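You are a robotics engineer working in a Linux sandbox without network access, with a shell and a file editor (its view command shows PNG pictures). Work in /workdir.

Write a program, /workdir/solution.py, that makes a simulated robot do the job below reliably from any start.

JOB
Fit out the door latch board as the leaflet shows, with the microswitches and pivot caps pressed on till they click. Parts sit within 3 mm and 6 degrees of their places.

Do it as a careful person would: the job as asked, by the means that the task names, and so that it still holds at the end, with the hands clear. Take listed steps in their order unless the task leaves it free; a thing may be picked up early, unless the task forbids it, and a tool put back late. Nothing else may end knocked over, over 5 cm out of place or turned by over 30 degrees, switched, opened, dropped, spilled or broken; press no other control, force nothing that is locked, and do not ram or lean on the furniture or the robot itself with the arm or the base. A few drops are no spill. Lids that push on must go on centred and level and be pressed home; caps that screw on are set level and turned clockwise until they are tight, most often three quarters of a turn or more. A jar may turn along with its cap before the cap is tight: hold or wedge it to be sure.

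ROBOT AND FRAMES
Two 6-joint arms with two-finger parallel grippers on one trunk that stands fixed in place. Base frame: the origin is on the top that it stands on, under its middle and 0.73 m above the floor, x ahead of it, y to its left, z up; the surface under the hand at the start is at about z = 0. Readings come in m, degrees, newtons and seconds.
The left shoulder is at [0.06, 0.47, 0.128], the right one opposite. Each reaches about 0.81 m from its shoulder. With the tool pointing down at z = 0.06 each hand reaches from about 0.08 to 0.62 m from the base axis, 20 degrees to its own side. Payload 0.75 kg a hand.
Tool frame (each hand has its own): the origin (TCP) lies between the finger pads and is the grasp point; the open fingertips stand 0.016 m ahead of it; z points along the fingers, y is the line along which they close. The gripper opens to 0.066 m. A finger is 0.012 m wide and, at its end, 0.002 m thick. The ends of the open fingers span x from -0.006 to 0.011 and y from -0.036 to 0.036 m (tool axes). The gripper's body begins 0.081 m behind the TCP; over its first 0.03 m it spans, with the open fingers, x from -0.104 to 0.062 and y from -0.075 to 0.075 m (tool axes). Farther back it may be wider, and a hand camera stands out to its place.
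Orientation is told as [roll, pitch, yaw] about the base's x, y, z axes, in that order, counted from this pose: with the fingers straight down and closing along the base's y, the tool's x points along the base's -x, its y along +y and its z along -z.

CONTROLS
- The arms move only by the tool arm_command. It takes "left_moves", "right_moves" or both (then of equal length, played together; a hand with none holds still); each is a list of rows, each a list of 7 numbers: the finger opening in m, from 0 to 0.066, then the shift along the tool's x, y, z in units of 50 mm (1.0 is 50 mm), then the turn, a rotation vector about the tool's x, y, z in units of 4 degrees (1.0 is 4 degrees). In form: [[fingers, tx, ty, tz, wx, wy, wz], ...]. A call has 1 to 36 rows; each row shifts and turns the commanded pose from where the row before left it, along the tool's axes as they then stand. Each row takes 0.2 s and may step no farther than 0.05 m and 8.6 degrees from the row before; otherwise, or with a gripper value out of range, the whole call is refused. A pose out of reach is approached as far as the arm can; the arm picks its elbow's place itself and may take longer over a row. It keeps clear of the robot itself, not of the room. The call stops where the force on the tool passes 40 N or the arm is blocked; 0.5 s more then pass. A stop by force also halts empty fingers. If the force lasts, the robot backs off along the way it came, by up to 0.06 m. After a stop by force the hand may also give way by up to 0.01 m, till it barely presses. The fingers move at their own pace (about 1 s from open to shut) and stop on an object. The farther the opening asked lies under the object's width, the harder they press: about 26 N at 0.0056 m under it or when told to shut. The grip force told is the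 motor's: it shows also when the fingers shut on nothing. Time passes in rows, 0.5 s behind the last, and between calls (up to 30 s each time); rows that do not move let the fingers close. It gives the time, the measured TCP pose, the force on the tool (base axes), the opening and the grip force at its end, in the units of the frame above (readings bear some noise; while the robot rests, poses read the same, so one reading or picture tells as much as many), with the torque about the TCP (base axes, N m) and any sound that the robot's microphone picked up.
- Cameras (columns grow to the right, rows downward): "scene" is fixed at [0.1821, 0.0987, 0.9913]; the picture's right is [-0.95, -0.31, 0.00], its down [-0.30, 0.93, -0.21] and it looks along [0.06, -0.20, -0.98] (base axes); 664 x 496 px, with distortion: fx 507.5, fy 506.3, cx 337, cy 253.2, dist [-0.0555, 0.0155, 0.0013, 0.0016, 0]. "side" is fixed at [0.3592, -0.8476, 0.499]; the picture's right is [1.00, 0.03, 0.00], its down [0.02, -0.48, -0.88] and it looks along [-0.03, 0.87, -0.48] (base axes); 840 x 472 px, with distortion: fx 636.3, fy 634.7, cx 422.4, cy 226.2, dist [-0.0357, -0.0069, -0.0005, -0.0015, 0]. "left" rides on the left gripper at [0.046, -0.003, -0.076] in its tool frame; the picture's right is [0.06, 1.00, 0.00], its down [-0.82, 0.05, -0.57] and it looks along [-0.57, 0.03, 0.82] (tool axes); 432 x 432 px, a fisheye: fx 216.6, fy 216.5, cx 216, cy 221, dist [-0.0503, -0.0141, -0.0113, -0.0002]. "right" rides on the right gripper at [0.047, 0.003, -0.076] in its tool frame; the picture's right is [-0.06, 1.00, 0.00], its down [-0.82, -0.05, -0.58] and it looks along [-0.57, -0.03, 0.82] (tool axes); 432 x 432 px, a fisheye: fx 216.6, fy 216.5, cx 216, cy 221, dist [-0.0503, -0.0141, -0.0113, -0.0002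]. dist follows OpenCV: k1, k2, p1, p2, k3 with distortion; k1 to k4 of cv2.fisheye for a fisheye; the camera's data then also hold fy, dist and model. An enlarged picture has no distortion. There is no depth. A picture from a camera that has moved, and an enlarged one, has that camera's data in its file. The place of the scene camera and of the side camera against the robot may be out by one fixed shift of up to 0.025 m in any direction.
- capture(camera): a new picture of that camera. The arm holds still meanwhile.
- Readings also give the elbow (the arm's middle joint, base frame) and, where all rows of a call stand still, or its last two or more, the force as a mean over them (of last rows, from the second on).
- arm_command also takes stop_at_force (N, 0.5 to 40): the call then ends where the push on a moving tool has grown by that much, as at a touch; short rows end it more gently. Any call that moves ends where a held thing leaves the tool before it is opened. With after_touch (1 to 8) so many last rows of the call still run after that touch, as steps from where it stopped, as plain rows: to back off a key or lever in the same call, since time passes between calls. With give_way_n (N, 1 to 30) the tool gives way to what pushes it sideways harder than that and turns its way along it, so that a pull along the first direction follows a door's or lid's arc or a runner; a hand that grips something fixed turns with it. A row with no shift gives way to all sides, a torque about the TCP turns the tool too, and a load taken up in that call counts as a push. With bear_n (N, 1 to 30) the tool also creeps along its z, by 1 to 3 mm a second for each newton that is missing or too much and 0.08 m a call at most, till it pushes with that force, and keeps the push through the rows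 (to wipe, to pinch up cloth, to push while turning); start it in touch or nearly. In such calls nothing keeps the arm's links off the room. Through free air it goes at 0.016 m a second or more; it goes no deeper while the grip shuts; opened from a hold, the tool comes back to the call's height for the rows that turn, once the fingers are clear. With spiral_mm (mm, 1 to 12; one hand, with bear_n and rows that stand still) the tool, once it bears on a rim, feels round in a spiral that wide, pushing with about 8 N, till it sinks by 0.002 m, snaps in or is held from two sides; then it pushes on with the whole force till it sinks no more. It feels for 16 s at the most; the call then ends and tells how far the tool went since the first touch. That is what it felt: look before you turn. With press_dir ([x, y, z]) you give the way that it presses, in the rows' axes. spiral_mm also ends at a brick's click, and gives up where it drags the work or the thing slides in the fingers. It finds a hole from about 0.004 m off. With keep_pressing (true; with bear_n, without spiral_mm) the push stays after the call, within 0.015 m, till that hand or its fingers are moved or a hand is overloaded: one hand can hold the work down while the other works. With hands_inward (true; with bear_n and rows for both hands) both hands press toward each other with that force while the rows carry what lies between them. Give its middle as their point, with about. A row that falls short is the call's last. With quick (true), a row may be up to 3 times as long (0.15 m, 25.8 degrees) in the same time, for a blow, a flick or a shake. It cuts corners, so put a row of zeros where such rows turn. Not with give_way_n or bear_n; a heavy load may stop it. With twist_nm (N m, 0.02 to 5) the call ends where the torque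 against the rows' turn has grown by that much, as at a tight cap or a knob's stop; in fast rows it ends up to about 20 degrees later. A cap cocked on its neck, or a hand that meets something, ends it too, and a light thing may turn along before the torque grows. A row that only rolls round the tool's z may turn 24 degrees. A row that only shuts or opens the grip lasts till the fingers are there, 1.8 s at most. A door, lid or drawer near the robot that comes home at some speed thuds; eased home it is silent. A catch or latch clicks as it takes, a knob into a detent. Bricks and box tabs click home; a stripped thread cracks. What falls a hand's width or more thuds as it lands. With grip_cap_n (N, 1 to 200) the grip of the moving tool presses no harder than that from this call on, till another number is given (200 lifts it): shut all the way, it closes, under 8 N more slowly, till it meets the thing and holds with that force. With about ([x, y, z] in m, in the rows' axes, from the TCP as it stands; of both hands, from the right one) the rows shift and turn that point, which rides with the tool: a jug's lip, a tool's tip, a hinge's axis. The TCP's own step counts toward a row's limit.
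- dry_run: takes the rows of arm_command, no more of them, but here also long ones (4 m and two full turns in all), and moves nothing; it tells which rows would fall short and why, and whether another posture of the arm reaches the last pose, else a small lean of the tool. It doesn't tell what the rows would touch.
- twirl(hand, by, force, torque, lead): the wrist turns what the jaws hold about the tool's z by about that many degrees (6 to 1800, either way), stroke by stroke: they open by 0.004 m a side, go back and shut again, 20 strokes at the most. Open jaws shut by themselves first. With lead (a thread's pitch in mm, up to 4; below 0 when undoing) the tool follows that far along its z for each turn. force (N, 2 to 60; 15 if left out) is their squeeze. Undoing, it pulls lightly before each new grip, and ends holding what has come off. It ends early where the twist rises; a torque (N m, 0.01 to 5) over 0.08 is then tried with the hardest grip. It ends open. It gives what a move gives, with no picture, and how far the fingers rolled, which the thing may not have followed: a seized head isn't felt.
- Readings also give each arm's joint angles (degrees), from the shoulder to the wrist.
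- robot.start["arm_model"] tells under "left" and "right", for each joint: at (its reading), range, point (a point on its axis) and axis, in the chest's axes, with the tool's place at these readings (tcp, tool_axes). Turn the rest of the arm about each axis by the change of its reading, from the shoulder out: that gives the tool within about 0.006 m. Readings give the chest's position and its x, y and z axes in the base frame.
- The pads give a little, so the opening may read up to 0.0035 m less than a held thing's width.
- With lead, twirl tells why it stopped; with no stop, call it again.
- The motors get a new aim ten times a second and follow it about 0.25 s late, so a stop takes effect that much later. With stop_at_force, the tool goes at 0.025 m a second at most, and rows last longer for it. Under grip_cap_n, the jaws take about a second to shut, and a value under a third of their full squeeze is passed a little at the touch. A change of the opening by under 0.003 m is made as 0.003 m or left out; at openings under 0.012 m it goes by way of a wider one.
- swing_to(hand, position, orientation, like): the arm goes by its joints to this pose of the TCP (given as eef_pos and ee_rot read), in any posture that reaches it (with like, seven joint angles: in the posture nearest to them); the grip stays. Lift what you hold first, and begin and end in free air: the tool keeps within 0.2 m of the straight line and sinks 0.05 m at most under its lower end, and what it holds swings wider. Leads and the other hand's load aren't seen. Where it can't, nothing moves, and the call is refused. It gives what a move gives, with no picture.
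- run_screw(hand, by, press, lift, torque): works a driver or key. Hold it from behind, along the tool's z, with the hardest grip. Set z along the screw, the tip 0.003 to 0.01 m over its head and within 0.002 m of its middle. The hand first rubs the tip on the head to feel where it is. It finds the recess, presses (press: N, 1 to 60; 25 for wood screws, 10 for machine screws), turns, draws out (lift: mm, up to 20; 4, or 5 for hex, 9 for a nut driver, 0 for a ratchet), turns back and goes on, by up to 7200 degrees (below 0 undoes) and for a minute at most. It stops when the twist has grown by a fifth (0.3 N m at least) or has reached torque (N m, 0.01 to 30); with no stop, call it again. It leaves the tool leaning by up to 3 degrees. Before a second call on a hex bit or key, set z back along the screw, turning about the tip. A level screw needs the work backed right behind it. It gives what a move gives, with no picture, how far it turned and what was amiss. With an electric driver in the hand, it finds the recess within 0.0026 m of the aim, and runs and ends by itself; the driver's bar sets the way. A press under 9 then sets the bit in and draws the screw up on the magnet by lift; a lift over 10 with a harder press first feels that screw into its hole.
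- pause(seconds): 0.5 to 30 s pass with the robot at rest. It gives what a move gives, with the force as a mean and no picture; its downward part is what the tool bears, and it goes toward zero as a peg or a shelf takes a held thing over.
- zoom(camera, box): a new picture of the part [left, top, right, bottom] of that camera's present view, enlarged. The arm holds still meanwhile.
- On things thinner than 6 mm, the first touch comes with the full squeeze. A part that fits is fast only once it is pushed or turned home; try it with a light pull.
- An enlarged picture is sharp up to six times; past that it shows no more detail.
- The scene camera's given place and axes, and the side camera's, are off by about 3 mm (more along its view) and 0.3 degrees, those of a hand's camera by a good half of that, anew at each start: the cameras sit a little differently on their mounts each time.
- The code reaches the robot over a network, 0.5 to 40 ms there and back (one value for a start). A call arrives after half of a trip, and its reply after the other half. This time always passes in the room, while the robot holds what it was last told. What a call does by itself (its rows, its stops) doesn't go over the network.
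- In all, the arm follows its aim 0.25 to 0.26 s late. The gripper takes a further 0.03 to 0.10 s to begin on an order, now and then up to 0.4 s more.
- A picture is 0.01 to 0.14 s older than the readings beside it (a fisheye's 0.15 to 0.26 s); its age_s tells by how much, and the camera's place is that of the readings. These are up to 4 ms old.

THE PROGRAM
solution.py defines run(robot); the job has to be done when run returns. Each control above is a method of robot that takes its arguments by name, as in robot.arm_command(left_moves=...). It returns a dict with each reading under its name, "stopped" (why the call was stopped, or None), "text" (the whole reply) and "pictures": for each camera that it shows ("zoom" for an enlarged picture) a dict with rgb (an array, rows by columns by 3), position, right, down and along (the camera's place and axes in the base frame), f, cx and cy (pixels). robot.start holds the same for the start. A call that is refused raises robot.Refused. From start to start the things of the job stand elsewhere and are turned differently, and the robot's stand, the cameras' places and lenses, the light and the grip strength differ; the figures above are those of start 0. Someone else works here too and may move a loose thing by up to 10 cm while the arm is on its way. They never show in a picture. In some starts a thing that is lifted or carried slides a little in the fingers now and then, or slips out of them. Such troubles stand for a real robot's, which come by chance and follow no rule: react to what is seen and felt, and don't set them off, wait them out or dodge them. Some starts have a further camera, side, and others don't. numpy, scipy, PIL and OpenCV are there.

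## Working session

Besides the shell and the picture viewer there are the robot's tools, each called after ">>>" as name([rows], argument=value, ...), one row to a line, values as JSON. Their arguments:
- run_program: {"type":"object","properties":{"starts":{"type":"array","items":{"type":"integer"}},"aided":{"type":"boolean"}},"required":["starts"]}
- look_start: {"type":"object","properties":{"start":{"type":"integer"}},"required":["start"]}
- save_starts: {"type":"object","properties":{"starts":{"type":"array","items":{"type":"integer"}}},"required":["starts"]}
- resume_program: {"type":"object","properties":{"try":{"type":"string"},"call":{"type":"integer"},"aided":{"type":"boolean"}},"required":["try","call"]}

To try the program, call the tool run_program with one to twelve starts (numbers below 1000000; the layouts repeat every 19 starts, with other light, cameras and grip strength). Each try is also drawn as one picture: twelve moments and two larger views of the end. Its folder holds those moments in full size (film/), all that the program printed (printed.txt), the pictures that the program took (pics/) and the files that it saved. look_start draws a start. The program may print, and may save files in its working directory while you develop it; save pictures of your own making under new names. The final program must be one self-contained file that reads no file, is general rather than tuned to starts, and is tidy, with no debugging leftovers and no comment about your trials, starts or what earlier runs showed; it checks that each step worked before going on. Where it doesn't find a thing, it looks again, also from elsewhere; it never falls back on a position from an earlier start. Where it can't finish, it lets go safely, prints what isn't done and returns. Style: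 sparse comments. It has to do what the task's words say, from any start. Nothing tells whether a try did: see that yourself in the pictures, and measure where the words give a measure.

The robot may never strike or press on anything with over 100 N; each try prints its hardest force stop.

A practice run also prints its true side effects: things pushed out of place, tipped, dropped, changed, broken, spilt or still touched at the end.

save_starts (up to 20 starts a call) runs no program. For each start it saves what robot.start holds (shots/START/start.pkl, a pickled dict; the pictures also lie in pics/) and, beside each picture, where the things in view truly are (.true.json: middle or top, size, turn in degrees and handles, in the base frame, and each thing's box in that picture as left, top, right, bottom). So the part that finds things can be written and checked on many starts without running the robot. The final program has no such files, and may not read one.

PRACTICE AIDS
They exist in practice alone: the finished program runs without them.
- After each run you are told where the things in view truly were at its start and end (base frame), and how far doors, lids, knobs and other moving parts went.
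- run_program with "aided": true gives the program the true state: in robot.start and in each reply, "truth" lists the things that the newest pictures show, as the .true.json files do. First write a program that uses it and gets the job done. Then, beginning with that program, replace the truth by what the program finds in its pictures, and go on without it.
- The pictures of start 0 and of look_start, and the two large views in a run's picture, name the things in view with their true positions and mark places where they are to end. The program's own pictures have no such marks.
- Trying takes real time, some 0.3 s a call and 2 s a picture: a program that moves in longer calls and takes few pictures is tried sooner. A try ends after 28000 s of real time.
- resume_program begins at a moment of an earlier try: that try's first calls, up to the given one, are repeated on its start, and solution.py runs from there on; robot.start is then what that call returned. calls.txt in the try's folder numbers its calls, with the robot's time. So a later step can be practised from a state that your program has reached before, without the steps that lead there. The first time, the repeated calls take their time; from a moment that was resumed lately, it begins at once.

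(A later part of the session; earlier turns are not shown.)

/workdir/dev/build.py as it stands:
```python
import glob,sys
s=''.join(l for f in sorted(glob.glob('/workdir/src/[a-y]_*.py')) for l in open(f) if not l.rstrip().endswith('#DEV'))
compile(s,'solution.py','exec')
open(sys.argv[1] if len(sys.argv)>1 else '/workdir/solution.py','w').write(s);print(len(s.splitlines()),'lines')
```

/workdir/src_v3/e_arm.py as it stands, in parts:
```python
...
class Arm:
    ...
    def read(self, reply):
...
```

```bash
cd /workdir && cat src/g_room.py && sed -n 1,320p src/h_job.py
```

```text
# ---------------------------------------------------------------- the room, from the scene camera

class Room:
    """The board, the parts and what stands in the way. The table is at z = 0."""

    AREA = (-40, 760, -620, 620)

    def __init__(self, robot):
        self.robot, self.parts, self.taken = robot, parts_in_order(), []
        self.lens = View(robot.start['pictures']['scene'])
        self.eye = self.lens.T
        self.board = self.first_view = self.plan = self.tall = self.bulky = None

    def look(self, X=None, half=None):
        if X is None:
            return View(self.robot.capture(camera='scene')['pictures']['scene'], self.lens)
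        corners = frame_round(self.lens, apply(inv(self.eye), X), half)
        return View(self.robot.zoom(camera='scene', box=corners)['pictures']['zoom'], self.lens)

    def find_board(self, look, eye, area=(0, 640, -480, 480)):
        """The board's pose, or None, as seen by a camera that stands at eye."""
        whole = look()
        guess = board_guess(Plan(whole, eye, area, 4, 15))
        scale, tilt = whole.f[0] / norm(guess[:3, 3] - eye[:3, 3]), 4 if whole.fisheye else 0.3
        views = [whole] if whole.fisheye else [look(apply(guess, (x, 0, 15)), half * scale)
                                               for x, half in ((0, 220), (-70, 115), (70, 115))]
        border, T, spread = mat_view(views[0]), inv(eye) @ guess, (20, 20, 20, tilt, tilt, 2)
        T = next((T for _, T in search_shape(BOARD_TOP, border, spun(T, BOARD.centre, (-2, 0, 2)), 40)), T)
        T = fit_shape(BOARD_TOP, [border], T, spread, (20, 12, 8, 5)).T
        fit = best_of(fit_shape(BOARD, views, T @ flat(0, 0, 0, turn), spread) for turn in (0, 180))
        print('board', round(fit.quality, 2), twist(eye @ fit.T).round(1))  #DEV
        return eye @ fit.T if fit.quality > 0.55 else None

    def survey(self, board):
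        self.board, self.first_view = on_table(board), self.look()
        self.plan = Plan(self.first_view, self.eye, self.AREA, 4, 0)
        self.map_obstacles(self.plan)

    def map_obstacles(self, plan):
        """Where bulky things lie, and the distances to the tall ones at the far side, such as the leaflet."""
        bulky = cv2.morphologyEx((~plan.mat).astype(np.uint8), cv2.MORPH_OPEN, np.ones((7, 7), np.uint8))
        self.bulky = cv2.dilate(bulky, np.ones((5, 5), np.uint8)) > 0
        taken = (~plan.mat & ~plan.covered(self.board, 150, 62)) & ((plan.light > 0.2) | (plan.hue.mean(2) > 0.1) | ~plan.seen)
        taken = cv2.morphologyEx(taken.astype(np.uint8), cv2.MORPH_OPEN, np.ones((11, 11), np.uint8))
        taken[:int((self.board[0, 3] + 60 - self.AREA[0]) / plan.cell)] = 0
        _, labels = cv2.connectedComponents(taken)
        tall = np.isin(labels, [k for k in labels[-1] if k]).astype(np.uint8)
        self.tall = plan.cell * (cv2.distanceTransform(1 - tall, cv2.DIST_L2, 5) - cv2.distanceTransform(tall, cv2.DIST_L2, 5))

    def cells(self, X):
        cells = np.rint((np.atleast_2d(X)[:, :2] - self.plan.origin) / self.plan.cell).astype(int)
        return tuple(np.clip(cells, 0, np.subtract(self.tall.shape, 1)).T)

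    def over_board(self, spot, margin=0):
        return (np.abs(apply(inv(self.board), (*spot, 0))[:2]) < np.add((139, 51), margin)).all()

    def headroom(self, arm, H):
        """How far the hand's body is from the leaflet, which leans away, and from the robot's own posts."""
        body = apply(H, np.vstack([HOUSING, *both_sides(finger(arm.opening, 60))]))
        leaflet = self.tall[self.cells(body - 0.45 * body[:, 2:] * ALONG)].min()
        body = body[:, :2] - arm.trim[:2]
        return min(leaflet, norm(body, axis=1).min() - 45, norm(body - arm.pivots[0, :2], axis=1).min() - 75)

    def may_lean(self, H):
        """Whether the body of a leaning hand stays clear of the table and what is on it."""
        low = apply(H, HOUSING)
        low = low[low[:, 2] < 56]
        if not len(low):
            return True
        return low[:, 2].min() > HOUSING_GAP - 1 and not self.bulky[self.cells(low)].any() and self.elbow_room(low) > 10

    def elbow_room(self, X, but=None):
        """How far points are from the board and from the parts."""
        gaps = [BOARD.distance(apply(inv(self.board), X))]
        for part in self.others(but):
            if norm(X - part.middle(), axis=1).min() < 100:
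                gaps.append(part.shape.distance(apply(inv(part.place), X)))
        return min(gaps)

    def others(self, part):
        return [other for other in self.parts if other is not part and other.place is not None]

    def is_free(self, spot, radius, but):
        """Whether a disc of the table was bare mat at the first look, and nothing has been met there since."""
        rows, columns = self.cells(ring(*spot, radius, 24))
        patch = self.plan.mat[rows.min():rows.max(), columns.min():columns.max()]
        met = any(norm((spot - other)[:2]) < radius for other in self.taken)
        return patch.mean() > 0.9 and not met and self.elbow_room(spot[None], but) > radius

    def find(self, part, look, eye, tries=8):
        """Looks the table over for a part, with a camera that stands at eye."""
        whole = look()

        def vacant(spot):
            apart = all(norm(spot - other.middle()[:2]) > 12 for other in self.others(part))
            return apart and not self.over_board(spot) and self.tall[self.cells(spot)][0] > 0

        span, best = 8 + part.shape.radius / 2, (0.7 if part.shape is CAP else 0.55, None)
        for spot in [spot for spot in blobs(Plan(whole, eye, self.AREA, 2), part) if vacant(spot)][:tries]:
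            centre = np.array([*spot, 6])
            view = look(centre, np.clip(whole.f[0] * (part.shape.radius + span) / norm(centre - eye[:3, 3]), whole.w / 12, 130))
            fit = fit_lying(part, view, eye, flat(*spot) @ pose(-part.shape.centre * (1, 1, 0)), span, any_way=True, slack=2)
            place = eye @ fit.T
            print('   find', part.name, spot.round(), round(fit.quality, 2), part.looks_right(view, fit.T), (apply(place, part.shape.centre)[:2] - spot).round())  #DEV
            if fit.quality > best[0] and part.looks_right(view, fit.T) and vacant(apply(place, part.shape.centre)[:2]):
                best = (fit.quality, on_table(place))
                if fit.quality > 0.75:
                    break
        part.place = best[1]
        return part.place is not None

    def newcomers(self, part):
        """Middles of the patches that something unaccounted for has come to since the first look, biggest first."""
        view = self.look()
        for other in self.others(part):
            if other.disturbed:
                view.block(other.shape.solids, inv(self.eye) @ other.place, 3)
        now, before = (Plan(v, self.eye, self.AREA, 2, 14) for v in (view, self.first_view))
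        change = norm(np.dstack([now.hue - before.hue, (now.light - before.light) / 2]), axis=2) * (now.seen & ~now.mat)
        changed = cv2.GaussianBlur(change.astype(np.float32), (0, 0), 1.5) > 0.07
        _, _, patches, middles = cv2.connectedComponentsWithStats(changed.astype(np.uint8))
        sizes = patches[:, cv2.CC_STAT_AREA]
        return [now.place(middles[k, ::-1]) for k in np.argsort(-sizes) if 10 < sizes[k] < 900]


# ---------------------------------------------------------------- the job

SAFE = 62.0
RELAY = 4.0


def fit_board(views, T, slack, others=()):
    """Fits the board in a whole view of the hand's camera and an enlarged one."""
    spread = slack * np.array([2, 2, 2, 0.6, 0.6, 0.6])
    rough = fit_shape(BOARD, views[:1], T, spread, (8, 6, 4, 3), others)
    return fit_shape(BOARD, views, rough.T, spread, (5, 3, 2), others, T)


class Job:
    def __init__(self, robot):
        self.robot, self.room = robot, Room(robot)
        self.arms = [Arm(robot, side) for side in ('left', 'right')]
        self.outlook = 0

    # ------------------------------------------------------------ getting about

    def strain(self, arm, H):
        """0 for an easy pose, more near the arm's limits or an obstacle, inf where it can't be."""
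        worst = 0.0
        for T in (H, at_height(H, max(H[2, 3], SAFE) + 8)):
            q = arm.solve(T)
            if q is None or min(q[2], q[4]) < 24:
                return np.inf
            worst = max(worst, max(42 - min(q[2], q[4]), 0) ** 2 / 30 + max(abs(q[5]) - 150, 0) ** 2 / 100)
        room = self.room.headroom(arm, H)
        return worst + max(25 - room, 0) ** 2 / 100 if room > -8 and self.room.may_lean(H) else np.inf

    def travel(self, arm, H, opening=None):
        """Up, across and down to H, going round by the arm's own side where the straight way is tight."""
        height = SAFE + 8
        if arm.load:
            hang = max(T[2, 3] - apply(T @ arm.held, arm.load.shape.vertices)[:, 2].min() for T in (arm.hand(), H))
            height += max(hang - 8, 0)
        if arm.hand()[2, 3] < height - 20:
            self.rise(arm, height - 14 - arm.hand()[2, 3])
        start = arm.within_reach(at_height(arm.hand(), max(arm.hand()[2, 3], height)))
        end = at_height(H, max(H[2, 3], height))
        need = min(15, self.room.headroom(arm, start) - 3, self.room.headroom(arm, end) - 3)
        routes = [[end]]
        for x, y in itertools.product((270, 330, 210), (0.35, 0.15, 0.55)):
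            via = np.array([x, y * arm.pivots[0, 1], (start[2, 3] + end[2, 3]) / 2])
            routes += [[flat(*via, yaw_of(start)), flat(*via, yaw_of(end)), end]]
            routes += [[flat(*via, yaw_of(T)), end] for T in (start, end)]
        for route in routes:
            path = [arm.solve(start)]
            for A, B in zip([start] + route, route):
                leg = arm.line(A, B, path[-1], 25)
                if leg is None or min(self.room.headroom(arm, arm.hand(q)) for q in leg) < need:
                    break
                path += leg
            else:
                arm.run(path, opening)
                if H[2, 3] < arm.hand()[2, 3] - 6:
                    arm.shift(H, 12)
                return
        raise Setback('no free way')

    def park(self, arm):
        if norm(arm.hand(arm.aim)[:3, 3] - arm.rest[:3, 3]) > 40:
            self.travel(arm, arm.rest, opening=66)

    # ------------------------------------------------------------ the board, from the hand

    def fitted_parts(self, board):
        return [(p.shape, board @ p.goal, 1.0) for p in self.room.parts if p.fitted]

    def calibrate(self, arm):
        """Learns how far the arm's readings are out, from views of the board."""
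        board, records, sightings = self.room.board, [], []
        side = np.sign(apply(inv(board), arm.pivots[0])[0])
        for x, y, z, wrist in ((50, -25, 120, 0), (80, 0, 95, 60), (30, -10, 80, 120), (90, 10, 75, -50), (40, 0, 80, -100),
                               (70, -20, 150, 20)):
            centre = apply(board, (side * x, y, z))
            outward = np.degrees(np.arctan2(*(centre - arm.pivots[0])[1::-1]))
            choices = [flat(*(centre + t * unit((arm.pivots[0] - centre) * (1, 1, 0))), outward + wrist) for t in (0, 25, 50, 75)]
            self.travel(arm, min(choices, key=lambda H: self.strain(arm, H)), opening=66)
            arm.wait(0.5)
            if not records and not arm.find_fingers():
                continue
            views = [arm.look(), arm.look(apply(inv(arm.hand()), centre * (1, 1, 0) + (0, 0, PLATE)), 95)]
            told = inv(arm.eye()) @ board
            reaches = (25, 15, 10, 6, 4) if records else (70, 50, 35, 20, 12, 8, 5)
            rough = fit_shape(BOARD_TOP, [mat_view(views[0])], told, (20, 20, 20, 4, 4, 4), reaches).T
            fit = best_of(fit_board(views, T, 3) for T in (told, rough))
            print('   cal', round(fit.quality, 2), offset(arm.eye(), board @ inv(fit.T)).round(1))  #DEV
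            if fit.quality > 0.6:
                records.append(views)
                sightings.append((arm.q, fit))
                arm.learn(board, sightings)
        sightings = [(q, fit_board(views, inv(arm.hand(q) @ arm.mount) @ board, 1)) for (q, _), views in zip(sightings, records)]
        sightings = [(q, fit) for q, fit in sightings if fit.quality > 0.6]
        misses = arm.learn(board, sightings) if sightings else []
        print('   trim', arm.trim.round(1), np.round(misses, 1), np.round([fit.quality for _, fit in sightings], 2))  #DEV
        return np.less(misses, 2.5).sum() >= 4

    def sight_board(self, arm, X, held=()):
        """The board's pose as the arm reckons it just now; X is the point of the hand's frame that matters."""
        views = [arm.look(), arm.look(X, 100)]
        T = inv(arm.eye()) @ self.room.board
        fit = fit_board(views, T, 1, self.fitted_parts(T) + list(held))
        print('   board', round(fit.quality, 2), offset(arm.hand(), self.room.board @ inv(fit.T) @ inv(arm.mount)).round(2))  #DEV
        shot('board', views[1], [(BOARD, fit.T, (255, 0, 0), self.fitted_parts(T) + list(held))] + [(s, P, (0, 0, 255)) for s, P, _ in held])  #DEV
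        if fit.quality < 0.5:
            raise Setback('the board is not made out')
        return arm.eye() @ fit.T

    def sight_held(self, arm):
        """Updates the pose of the part in the hand, in which it may have slid."""
        part, held = arm.load, arm.held
        pads, half = pose((PAD_MIDDLE, 0, 1)), min(85, 2 * part.shape.radius + 15)
        squared = twist(pose(R=swing(held[:3, :3] @ arm.grasp.line, ACROSS)))[3:]
        near = [(0, 0, yaw) for yaw in (-4, 0, 4)] + [squared / 2, squared]
        far = list(itertools.product([squared[0]], range(-36, 37, 12), range(-36, 37, 6)))
        for turns, span, half in ((near, 40, half), (far, 70, half + 25)):
            view = arm.look(apply(held, part.shape.centre), half)
            starts = [inv(arm.mount) @ pads @ pose(R=rot(turn)) @ inv(pads) @ held for turn in turns]
            starts = [inv(arm.mount) @ held] + [T for _, T in search_shape(part.shape, view, starts, span, keep=5)]
            spread = (3, 3, 3, 3, 4, 0.01 if part.shape is CAP else 5)
            fit = best_of(fit_shape(part.shape, [view], T, spread, (10, 7, 5, 3, 2)) for T in starts)
            print('   held', round(fit.quality, 2), offset(held, arm.mount @ fit.T).round(1), 'gap', round(arm.gap, 1))  #DEV
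            shot('held', view, [(part.shape, fit.T)], 0.7)  #DEV
            if fit.quality > (0.65 if turns is near else 0.5):
                arm.held = arm.mount @ fit.T
                return True
        return False

    # ------------------------------------------------------------ picking up

    def look_near(self, arm, part, X, span):
        """An enlarged picture that holds the part if it is within span of the point X."""
        half = 230 * (part.shape.radius + span + 4) / norm(X - arm.eye()[:3, 3])
        return arm.look_about(X, np.clip(half, 40, 130))

    def in_the_way(self, arm):
        board = inv(arm.eye()) @ self.room.board
        return [(BOARD, board, -1.5)] + self.fitted_parts(board)

    def sight_lying(self, arm, part, span):
        """Updates a part's place from the hand's camera."""
        view = self.look_near(arm, part, part.middle(), span)
        if part.lies_flat():
            fit = fit_lying(part, view, arm.eye(), at_height(part.place, 0), span)
            fit.quality *= part.looks_right(view, fit.T)
        else:
            T = inv(arm.eye()) @ part.place
            starts = search_shape(part.shape, view, spun(T, part.shape.centre, (-8, 0, 8)), span * view.f[0] / norm(T[:3, 3]))
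            fit = fit_freely(part, view, [T] + [start for _, start in starts], self.in_the_way(arm), 1.5)
        place = arm.eye() @ fit.T
        print('   lying', round(fit.quality, 2), offset(part.place, place).round(1))  #DEV
        shot('lying', view, [(part.shape, fit.T)])  #DEV
        if fit.quality < 0.58:
            raise Setback('it is not where it was')
        part.place = flat(*place[:3, 3], yaw_of(place)) if part.lies_flat() else place

    def pick(self, arm, part, grasp):
        def above(z):
            return raised(part.place @ grasp.hold, z)

        self.travel(arm, above(45), opening=grasp.opening if part.lies_flat() else 60)
        arm.wait(0.5)
        self.sight_lying(arm, part, 15)
        if not part.lies_flat():
            arm.grip(grasp.opening)
        arm.shift(above(24))
        arm.settle(above(20), 2, 4, 1.5, 3)
        self.sight_lying(arm, part, 5)
        part.failed_holds.append(grasp.hold)
        part.disturbed = True
        if part.lies_flat():
            self.lower(arm, above(0), 1.0 if self.crowding(part, above(0)) else 2.0)
        else:
            self.lower(arm, above(self.finger_room(part, part.place, grasp)[1]), 1.2)
        print('   at grip', offset(arm.hand(), above(0)).round(1), arm.force)  #DEV
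        arm.grip(0)
        print('   gap', arm.gap, remarks(arm.reply))  #DEV
        if abs(arm.gap + 1.3 - grasp.width) > 2:
            raise Setback('the fingers missed it')
        arm.load, arm.grasp, arm.held, part.failed_holds = part, grasp, inv(arm.hand()) @ part.place, []
        arm.held[1, 3] -= apply(arm.held, grasp.middle)[1]
        self.rise(arm, 16 if part.lies_flat() else 26)
        if not self.sight_held(arm):
            raise Setback('it is not made out in the hand')

    def lower(self, arm, H, across=2.0):
        """Comes down to H in short steps that keep the hand over it, or till it touches."""
        before = np.inf
        log = ''  #DEV
        for _ in range(24):
            miss = offset(arm.hand(), H)
            high, over = -miss[2], norm(miss[:2]) < across or arm.load
            log += '(%.1f %.1f %.1f F%.0f)' % (*twist(inv(H) @ arm.hand())[:2], high, arm.force[2])  #DEV
            if arm.force[2] > (7 if before - high < 0.4 and high < 5 else 13) or (-2 < high < 1 and over):
                break
            arm.shift(raised(H, high - min(0.8 * high, 3 * across if over or high > 18 else 1)))
            before = high
        if across < 2 or len(log) > 250 or norm(miss[:3]) > 3: print('   lower', log)  #DEV
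        miss = offset(arm.hand(), H)
        if max(norm(miss[:2]), -miss[2]) > (9 if arm.load else 3):
            raise Setback('the hand does not get down to its place')

    def rise(self, arm, by):
        """Goes straight up, in spite of the joints' play."""
        H = raised(arm.hand(), by)
        for _ in range(10):
            short = H[2, 3] - arm.hand()[2, 3]
            if short < 3:
                return
            arm.shift(arm.within_reach(raised(H, min(short, 10) - short)))
        raise Setback('the hand does not come up')

    def let_go(self, arm, opening, by):
        for _ in range(2):
            arm.relax()
        arm.load = None
        arm.grip(opening)
        self.rise(arm, by)

    def set_down(self, arm):
        """Lays the held part where a hand can take it well: upright, or as near to that as the hand can turn it."""
        part = arm.load
        spot = self.relay_spot(arm, part.landing(arm.held, arm.gap)[0])
        self.travel(arm, raised(spot @ inv(arm.held), 22))
        arm.wait(0.5)
        self.sight_held(arm)
        H = part.landing(arm.held, arm.gap)[0] @ inv(arm.held)
        H = flat(*apply(spot, part.shape.centre)[:2], 0, yaw_of(arm.hand()) - yaw_of(H)) @ H
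        print('   landing', 'tilt', round(tilt_of(H @ arm.held)), 'hand', round(tilt_of(H)))  #DEV
        self.room.taken.append(spot[:3, 3])
        arm.settle(raised(H, 20), 6, 8, 3, 2)
        self.lower(arm, raised(H, -2.5))
        self.room.taken.pop()
        part.place = part.settled(arm.hand() @ arm.held)
        self.let_go(arm, part.opening + 6, 22)

    # ------------------------------------------------------------ fitting

    def thread(self, arm, part, H):
        """Feels the part onto its pins or post; H is the hand's pose with the part home."""
        free, touches = 0.0, 0
        log = ''  #DEV
        for _ in range(30):
            miss = offset(arm.hand(), H)
            over, push = -miss[2] - part.entry, arm.force[2] - free
            log += '(%.1f %.1f %.1f F%.0f)' % (*twist(inv(H) @ arm.hand())[:2], over, arm.force[2])  #DEV
            if over < -2.5 or touches > 12:
                break
            if over > 4:
                free, sink = np.clip(arm.force[2], free, 6), min(over - 3, 4)
            elif over > 1.2 and norm(miss[:2]) > 0.9 and push < 2:
                sink = 0.8
            else:
                sink, touches = np.clip(3.2 - push, -1, 2), touches + 1
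            arm.shift(at_height(H, arm.hand()[2, 3] - sink))
        print('   thread', log)  #DEV
        return over < -2.5

    def press(self, arm, H, most):
        """Pushes straight down to H and on, till a click, a force of most or the fingers' sliding."""
        log = ''  #DEV
        for _ in range(30):
            miss = offset(arm.hand(), H)
            log += '(%.1f F%.0f)' % (-miss[2], arm.force[2])  #DEV
            if arm.clicked or norm(arm.force) > 37 or arm.force[2] > most or miss[2] > 2.2:
                break
            step = np.r_[0.08 * arm.force[:2], -np.clip((most - arm.force[2]) / 2, 1.5, 3.5)]
            arm.shift(pose(arm.hand()[:3, 3] + step, rot(miss[3:] / 2) @ arm.hand()[:3, :3]))
        print('   press', log, arm.clicked, arm.force)  #DEV
        return arm.hand()[2, 3] - H[2, 3]

    def insert(self, arm):
        """Brings the held part onto its pins or post, pushes it down and lets go."""
        part = arm.load
        self.travel(arm, raised(self.room.board @ part.goal @ inv(arm.held), part.entry + 16))
        for _ in range(4):
            arm.wait(0.5)
            if not self.sight_held(arm):
                raise Setback('it is not made out in the hand')
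            board = self.sight_board(arm, (0, 0, -18), [(part.shape, inv(arm.mount) @ arm.held, 1.0)])
            H = board @ part.goal @ inv(arm.held)
            save(self, 'hover', arm=self.arms.index(arm), part=self.room.parts.index(part), B=board)  #DEV
            arm.clicked = False
            if self.thread(arm, part, H):
                if self.press(arm, H, 33 if part.clicks else 10) < (2.6 if part.clicks else 2) or arm.clicked:
                    part.place, part.threaded = self.room.board @ part.goal, True
                    return self.let_go(arm, part.opening, 24)
                arm.relax()
            self.rise(arm, H[2, 3] + part.entry + 12 - arm.hand()[2, 3])
        raise Setback('it does not go on')

    def sight_seated(self, arm, part):
        """The board's pose, and the shift and turn of the part from its place on it (None if it isn't there)."""
        arm.wait(0.5)
        T = inv(arm.eye()) @ self.room.board @ part.goal
        centre = apply(arm.mount @ T, part.shape.centre)
        board = self.sight_board(arm, centre, [(part.shape, T, 1.0)])
        T = inv(arm.eye()) @ board @ part.goal
        view = arm.look(centre, np.clip(230 * (part.shape.radius + 6) / norm(apply(T, part.shape.centre)), 40, 100))
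        spread, others = (1, 1, 2, 2, 2, 0.01 if part.shape is CAP else 3), self.fitted_parts(T @ inv(part.goal))
        fit = best_of(fit_shape(part.shape, [view], T @ pose((0, 0, z)), spread, (10, 7, 5, 3, 2), others) for z in (0, 2.5))
        print('   check', round(fit.quality, 2), twist(inv(T) @ fit.T).round(1))  #DEV
        shot('check', view, [(part.shape, fit.T)], 0.7)  #DEV
        return board, twist(inv(T) @ fit.T) if fit.quality > 0.45 else None

    def push_home(self, arm, part, board):
        """Presses on the part's top with the fingertips: shut, or astride a lever's post."""
        seat = board @ part.goal
        H = flat(*apply(seat, (0, 0, part.height)), yaw_of(arm.hand()))
        arm.grip(0 if part.clicks else 8)
        arm.settle(raised(H, 10), 1, 3)
        self.lower(arm, raised(H, 4))
        self.press(arm, H, 35 if part.clicks else 20)
        self.let_go(arm, arm.opening, 14)
        arm.grip(part.opening)
```

```bash
cd /workdir && sed -n 320,640p src/h_job.py
```

```text
        arm.grip(part.opening)

    def finish(self, arm, part):
        """Makes sure that the part is home: a click is heard, or it is seen right down."""
        for push in range(3):
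            board, out = self.sight_seated(arm, part)
            if arm.clicked and part.clicks:
                return
            if out is None or norm(out[:2]) > 2.5 or abs(out[5]) > 5:
                part.threaded = False
                raise Setback('it is not seen in its place')
            if out[2] < (0.8 if part.clicks else 1.5) and (push or not part.clicks):
                return
            self.push_home(arm, part, board)
        if not arm.clicked:
            raise Setback('it does not go home')

    # ------------------------------------------------------------ planning

    def crowding(self, part, H):
        """0 where the open fingers have room at H, inf where they have none."""
        room = self.room.elbow_room(apply(H, finger_skin(part.opening)), part)
        return max(6 - room, 0) ** 2 / 4 if room > 0.3 else np.inf

    def finger_room(self, part, place, grasp):
        """As crowding, for a fallen part and with the fingers' way in; also how much higher they had best stay."""
        skin = apply(grasp.hold, finger_skin(grasp.opening))
        way_in = apply(grasp.hold, np.vstack([finger_skin(gap)[::2] for gap in np.arange(grasp.width, grasp.opening, 4)]))
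        choices = []
        for lift in (0, 1.5, 3, 4):
            X = apply(raised(place, lift), skin)
            room = min(X[:, 2].min() + 0.5, self.room.elbow_room(X, part), part.shape.distance(apply(inv(place), X)) + 1)
            if room > 0.7 and self.room.elbow_room(apply(raised(place, lift), way_in), part) > 0.2:
                choices.append((lift ** 2 / 2 + max(3 - room, 0) ** 2, lift))
        return min(choices, default=(np.inf, 0))

    def pick_cost(self, arm, part, H):
        return self.strain(arm, H) + self.crowding(part, H)

    def seat_holds(self, part):
        """Every arm and turn of the hand that can bring the part to its seat, with its cost."""
        costs = [(self.strain(arm, self.room.board @ part.goal @ part.hold(turn)), arm, turn)
                 for arm in self.arms for turn in part.turns]
        return sorted((c for c in costs if np.isfinite(c[0])), key=lambda c: c[0])

    def plan_fallen(self, part, place, ways):
        """The cheapest of these ways to take a part that doesn't lie flat: cost, arm, grasp."""
        best = (np.inf, None, None)
        for cost, grasp in ways:
            if cost >= best[0]:
                break
            H = place @ grasp.hold
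            if self.room.may_lean(raised(H, 1.5)):
                crowding, lift = self.finger_room(part, place, grasp)
                cost += crowding + part.misgiving(grasp.hold)
                for arm in self.arms:
                    if cost < best[0] and norm((H[:3, 3] - arm.pivots[0])[:2]) < 720:
                        best = min(best, (cost + self.strain(arm, raised(H, lift)), arm, grasp), key=lambda way: way[0])
        return best

    def plan(self, part):
        """The cheapest way to take the part: cost, arm, grasp, and whether it can go straight to its seat."""
        if not part.lies_flat():
            return *self.plan_fallen(part, part.place, part.grasps_as_fallen(part.place)), False
        onward = {(arm, turn): cost for cost, arm, turn in self.seat_holds(part)}
        leans = [(0, 0)] + list(itertools.product((6, 12, 18, 24), range(0, 360, 45)))
        best = (np.inf, None, None, False)
        for (angle, heading), turn, aside in itertools.product(leans, part.turns, (0, 3, -3, 5.2, -5.2)):
            cost = angle / 6 + max(abs(aside) - 1, 0) ** 2 / 4
            if cost + RELAY * (angle > 0) >= best[0]:
                continue
            hold = part.hold(turn, rot([0, 0, heading]) @ (angle, 0, 0), aside)
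            cost += part.shallowness(hold) + part.misgiving(hold) + self.crowding(part, part.place @ hold)
            for arm in self.arms:
                direct = angle == 0 and onward.get((arm, turn), np.inf) < RELAY + min(onward.values(), default=0)
                total = cost + (onward[arm, turn] - min(onward.values()) if direct else RELAY)
                if total < best[0] and norm((part.place[:3, 3] - arm.pivots[0])[:2]) < 720:
                    total += self.strain(arm, part.place @ hold)
                    best = min(best, (total, arm, part.grasp(hold), direct), key=lambda way: way[0])
        return best

    def relay_spot(self, arm, lie):
        """A free place for the part in this hand, lying so, from which a hand can take it further."""
        part, held = arm.load, arm.held
        holds, best = self.seat_holds(part), (np.inf, None)
        takers = [taker for cost, taker, _ in holds if cost <= holds[0][0] + 1]
        ways = part.grasps_as_fallen(part.settled(lie)) if tilt_of(part.settled(lie)) > 1 else []
        ways = [(max(cost - ways[0][0] - 1, 0), grasp) for cost, grasp in ways if cost < ways[0][0] + 1.3]

        def awkward(spot):
            reach = [abs(norm((spot - a.pivots[0])[:2]) - 420) for a in (arm, *takers)]
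            return max(reach[0], min(reach[1:])) + norm(spot - self.room.board[:3, 3]) / 4

        def onward(place):
            if ways:
                return min(self.plan_fallen(part, place, ways)[0], 15)
            return min(cost - holds[0][0] + self.pick_cost(taker, part, place @ part.hold(turn)) for cost, taker, turn in holds)

        spots = [np.array([x, y, 0.0]) for x in range(140, 500, 20) for y in range(-300, 301, 20)]
        spots = sorted((spot for spot in spots if self.room.is_free(spot, part.shape.radius + 18, part)), key=awkward)
        for spot in spots[:120:4] if ways else spots[:25]:
            for turn in sorted(range(-150, 181, 30), key=abs):
                place = flat(*spot, yaw_of(arm.hand()) - yaw_of(lie @ inv(held)) + turn) @ lie
                cost = self.pick_cost(arm, part, place @ inv(held))
                if cost < best[0]:
                    best = min(best, (cost + onward(part.settled(place)), place), key=lambda b: b[0])
                if best[0] < 0.3:
                    return best[1]
        if best[1] is None:
            raise Setback('no place to lay it down')
        return best[1]

    # ------------------------------------------------------------ the steps

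    def use(self, arm):
        for other in self.arms:
            if other is not arm:
                self.park(other)

    def lookouts(self, arm):
        """Poses from which the hand's camera overlooks the table."""
        for x, y, wrist in ((200, 0.35, 0), (330, 0.3, 50), (330, 0.3, -50), (240, 0.3, 130), (240, 0.3, -130)):
            centre = np.array([x, y * arm.pivots[0, 1], 150])
            H = flat(*centre, np.degrees(np.arctan2(*(centre - arm.pivots[0])[1::-1])) + wrist)
            if np.isfinite(self.strain(arm, H)):
                yield H

    def inspect(self, part, spot):
        """How well the part is made out near a spot, and how it lies. Each time the hand looks from another side."""
        self.outlook += 110
        X = np.array([*spot, 22 if self.room.over_board(spot, -6) else 8])
        choices = [(ahead / 20 + abs(wrap(yaw - self.outlook)) / 90, arm, flat(*spot, SAFE, yaw) @ pose((-ahead, 0, 0)))
                   for arm in self.arms for yaw in range(0, 360, 30) for ahead in (15, 50, 85)]
        cost, arm, H = min(((cost + self.strain(arm, H), arm, H) for cost, arm, H in choices), key=lambda choice: choice[0])
        if not np.isfinite(cost):
            return 0, None
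        self.use(arm)
        self.travel(arm, H, opening=66)
        arm.wait(0.5)
        span = 12 + part.shape.radius / 2
        view = self.look_near(arm, part, X, span)
        fit = fit_fallen(part, view, apply(inv(arm.eye()), X), span, self.in_the_way(arm))
        place = arm.eye() @ fit.T
        middle = apply(place, part.shape.centre)
        print('   inspect', spot.round(), round(fit.quality, 2), fit.count, 'tilt', round(tilt_of(place)), apply(inv(self.room.board), middle).round(), part.looks_right(view, fit.T))  #DEV
        shot('inspect', view, [(part.shape, fit.T)])  #DEV
        twin = any(norm(middle - other.middle()) < 9 for other in self.room.others(part) if other.shape is part.shape)
        if twin or not part.looks_right(view, fit.T) or not -5 < apply(place, part.shape.vertices)[:, 2].min() < 35:
            return 0, None
        if tilt_of(place) < 15 and place[2, 3] < 6:
            level = fit_lying(part, view, arm.eye(), on_table(place), 6)
            if level.quality > fit.quality - 0.07:
                place = on_table(arm.eye() @ level.T)
        like_board = part.shape is SWITCH and part.colour == 'grey' and self.room.over_board(middle[:2])
        return fit.quality - 0.12 * like_board, place

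    def search_nearby(self, part):
        """Inspects what has changed near where the part was last, and then those places."""
        last = [apply(place, part.shape.centre)[:2] for place in part.trail[:-3:-1]]
        spots = [spot for spot in self.room.newcomers(part) if any(norm(spot - other) < 250 for other in last)]
        best = 0.6
        for spot in spots[:3] + last:
            for _ in range(2):
                quality, place = self.inspect(part, spot)
                if quality > best:
                    best, part.place = quality, place
                if not 0.4 < quality < 0.78:
                    break
                spot = apply(place, part.shape.centre)[:2]
            if best > 0.7:
                break
        return part.place is not None

    def locate(self, part):
        """Looks for a part from above, then from the hands. One that has been handled may lie any way up."""
        handled, part.disturbed = part.disturbed, True
        self.use(None)
        if handled and self.search_nearby(part):
            return
        self.use(None)
        if self.room.find(part, self.room.look, self.room.eye) or (not handled and self.search_nearby(part)):
            return
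        for arm in self.arms:
            self.use(arm)
            for H in self.lookouts(arm):
                self.travel(arm, H, opening=66)
                arm.wait(0.5)
                if self.room.find(part, arm.look_about, arm.eye(), 4):
                    return
        save(self, 'lost', part=self.room.parts.index(part))  #DEV
        raise Setback('it is not found')

    def attempt(self, part):
        """Brings the part to its seat, or one stage nearer."""
        if part.threaded:
            _, arm, turn = self.seat_holds(part)[0]
            self.use(arm)
            self.travel(arm, raised(part.place @ part.hold(turn), 24), opening=part.opening)
        else:
            if part.place is None:
                self.locate(part)
            cost, arm, grasp, direct = self.plan(part)
            if not np.isfinite(cost):
                save(self, 'stuck', part=self.room.parts.index(part))  #DEV
                raise Setback('the fingers cannot get at it')
            print(part.name, apply(inv(self.room.board), part.middle()).round(), 'tilt', round(tilt_of(part.place)), arm.side, 'direct' if direct else 'relay', round(cost, 1), 'lean', round(tilt_of(part.place @ grasp.hold)), 'aside', round(apply(inv(grasp.hold), grasp.middle)[1]), 'pinch', grasp.middle, grasp.width, grasp.opening)  #DEV
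            self.use(arm)
            self.pick(arm, part, grasp)
            if not direct:
                return self.set_down(arm)
            self.insert(arm)
        self.finish(arm, part)
        part.fitted = True

    def withdraw(self, arm):
        """Lays down what the hand still holds and lifts it clear."""
        if arm.load and arm.gap > 4:
            self.set_down(arm)
        elif arm.load:
            arm.load.trail.append(arm.load.place)
            arm.load.place, arm.load = arm.hand() @ arm.held, None
        if arm.hand()[2, 3] < SAFE:
            arm.grip(max(arm.opening, arm.gap + 10, 28))
            self.rise(arm, SAFE - arm.hand()[2, 3])
        arm.anchor()

    def stand_down(self, arm):
        """Parks the hand. What it could not lay down in a chosen place goes straight down first."""
        if arm.load:
            self.dare(f'{arm.side} hand', self.lower, arm, at_height(arm.hand(), 0))
            self.let_go(arm, arm.gap + 12, 40)
        self.park(arm)

    def dare(self, what, step, *arguments):
        """Runs a step; tells what went wrong, if anything did."""
        try:
            step(*arguments)
            return True
        except (Setback, self.robot.Refused) as trouble:
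            print(f'{what}: {trouble}')
            save(self, 'setback')  #DEV
            return False

    def fit(self, part):
        for _ in range(14):
            if self.dare(part.name, self.attempt, part):
                if part.fitted:
                    return True
                continue
            for arm in self.arms:
                if not any(self.dare(f'{arm.side} hand', self.withdraw, arm) for _ in range(3)):
                    return False
            if part.place is not None and not part.threaded:
                part.trail.append(part.place)
                part.place = None
        return False

    def share_caps(self):
        """Gives each post the cap that is easier to bring to it."""
        caps = self.room.parts[-2:]
        if all(cap.place is not None for cap in caps):
            costs = []
            for _ in range(2):
                caps[0].place, caps[1].place = caps[1].place, caps[0].place
                costs.append(sum(self.plan(cap)[0] for cap in caps))
            if costs[0] < costs[1]:
                caps[0].place, caps[1].place = caps[1].place, caps[0].place

    def board_from_hands(self):
        for arm, yaw in itertools.product(self.arms, (50, 20, -10)):
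            arm.move(flat(210, 0.3 * arm.pivots[0, 1], 200, -yaw * np.sign(arm.pivots[0, 1])))
            arm.wait(0.5)
            board = self.room.find_board(arm.look_about, arm.eye())
            arm.move(arm.rest)
            if board is not None:
                return board
        raise Setback('it is not found')

    def locate_board(self):
        """Looks for the board from above; failing that from the hands, and from above again where they saw it."""
        room = self.room
        board = room.find_board(room.look, room.eye)
        if board is None:
            rough = self.board_from_hands()
            board = room.find_board(room.look, room.eye, np.repeat(rough[:2, 3], 2) + (-120, 120, -200, 200))
            if board is None:
                return rough
        room.eye = raised(room.eye, -board[2, 3])
        return board

    def prepare(self):
        for arm in self.arms:
            arm.move(arm.rest)
        self.room.survey(self.locate_board())
        for part in self.room.parts:
            self.room.find(part, self.room.look, self.room.eye)
        for arm in self.arms:
            if not (self.calibrate(arm) or self.calibrate(arm)):
                raise Setback(f'it is not made out from the {arm.side} hand')
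            self.park(arm)
        save(self, 'cal')  #DEV

    def run(self):
        if any(self.dare('latch board', self.prepare) for _ in range(2)):
            for part in self.room.parts:
                if part is self.room.parts[-2]:
                    self.share_caps()
                if not self.fit(part):
                    break
            for arm in self.arms:
                self.dare(f'{arm.side} hand', self.stand_down, arm)
        left = [part.name for part in self.room.parts if not part.fitted]
        print('Not done: ' + ', '.join(left) if left else 'The latch board is fitted out.')


def run(robot):
    Job(robot).run()
```

```bash
cd /workdir && cat dev/ed.py dev/main.py dev/drop2.py dev/sum.sh && cat > dev/lint.py <<'EOF'
import ast, sys, collections, re
src = open(sys.argv[1]).read()
tree = ast.parse(src)
used = collections.Counter()
for n in ast.walk(tree):
    if isinstance(n, ast.Name) and isinstance(n.ctx, ast.Load): used[n.id] += 1
    if isinstance(n, ast.Attribute) and isinstance(n.ctx, ast.Load): used[n.attr] += 1
for n in ast.walk(tree):
    if isinstance(n, (ast.FunctionDef, ast.ClassDef)) and not used[n.name] and not n.name.startswith('__'): print('unused def', n.name)
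    if isinstance(n, (ast.Import, ast.ImportFrom)):
        for a in n.names:
            if not used[(a.asname or a.name)]: print('unused import', a.name)
    if isinstance(n, ast.Attribute) and isinstance(n.ctx, ast.Store) and not used[n.attr]: print('unused attr', n.attr, n.lineno)
    if isinstance(n, ast.Name) and isinstance(n.ctx, ast.Store) and not used[n.id] and n.id != '_': print('unused name', n.id, n.lineno)
    if isinstance(n, ast.FunctionDef):
        loads = {m.id for m in ast.walk(n) if isinstance(m, ast.Name) and isinstance(m.ctx, ast.Load)}
        stores = {m.id for m in ast.walk(n) if isinstance(m, ast.Name) and isinstance(m.ctx, ast.Store)}
        args = {a.arg for a in n.args.args}
        for s in (stores | args) - loads - {'_', 'self'}: print('unused local', n.name, s)
for i, l in enumerate(src.splitlines(), 1):
    if len(l) > 120: print('long', i, len(l))
EOF
python dev/build.py /tmp/sol.py && python dev/lint.py /tmp/sol.py
```

```text
def sub(f,a,b,cnt=1):
    f='/workdir/src/'+f;s=open(f).read();assert a in s,(f,a);open(f,'w').write(s.replace(a,b,cnt))
def between(f,a,b,new):
    f='/workdir/src/'+f;s=open(f).read();i=s.index(a);j=s.index(b,i) if b else len(s);open(f,'w').write(s[:i]+new+s[j:])
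import sys,contextlib; sys.path.insert(0,'/workdir/dev')
from devtools import *
def run(robot):
    job=Job(Count(robot))
    with open('out.txt','w',buffering=1) as f, contextlib.redirect_stdout(f):
        try: job.run()
        finally:
            pickle.dump(LOG,open('log.pkl','wb'))
            print('FITTED',sum(p.fitted for p in job.room.parts))
import sys,contextlib; sys.path.insert(0,'/workdir/dev')
from devtools import *
def run(robot):
    r=Dropper(robot,seed=int(abs(robot.start['pictures']['scene']['position'][0])*1e6));job=Job(r);r.job=job
    fit=job.fit
    def fit2(part):
        r.armed=part if r.rng.random()<0.75 else None
        return fit(part)
    job.fit=fit2
    find=job.room.newcomers
    def newcomers(part):
        out=find(part);things=r.truth['things'] if isinstance(r.truth,dict) else r.truth
        for t in things:
            if t['name']==part.name.replace('first ','').replace('second ',''):
                print('   TRUTH',t['name'],apply(inv(job.room.board),1000*np.array(t['centre'])+np.r_[np.mean([a.trim[:2] for a in job.arms],0),0]).round(),'tilt',t['tilt'])
        return out
    job.room.newcomers=newcomers
    import devtools,core
    def save2(job,tag,**extra):
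        del job.fit,job.room.newcomers
        devtools.save(job,tag,**extra)
        job.fit=fit2;job.room.newcomers=newcomers
    core.save=save2
    with open('out.txt','w',buffering=1) as f, contextlib.redirect_stdout(f):
        try: job.run()
        finally: print('FITTED',sum(p.fitted for p in job.room.parts))
#!/bin/bash
for d in $(ls -d /workdir/runs/$1_* | sort -V); do echo "== $(basename $d) $(grep FITTED $d/out.txt) snaps $(grep -c 'heard: snap' $d/out.txt) calls $(wc -l < $d/calls.txt)"; grep -E "^[a-zLN].*: |stop:|Error|LOST|thud|heard: [^s]" $d/out.txt | cut -c1-${2:-170} | uniq -c | head -${3:-8}; done
1652 lines
unused import least_squares
long 651 128
long 722 123
long 735 125
long 806 137
long 808 127
long 820 132
long 841 125
long 918 128
long 923 127
long 967 127
long 972 127
long 1025 128
long 1026 125
long 1124 124
long 1128 130
long 1142 129
long 1193 126
long 1331 125
long 1370 122
long 1374 121
long 1439 128
long 1476 124
```

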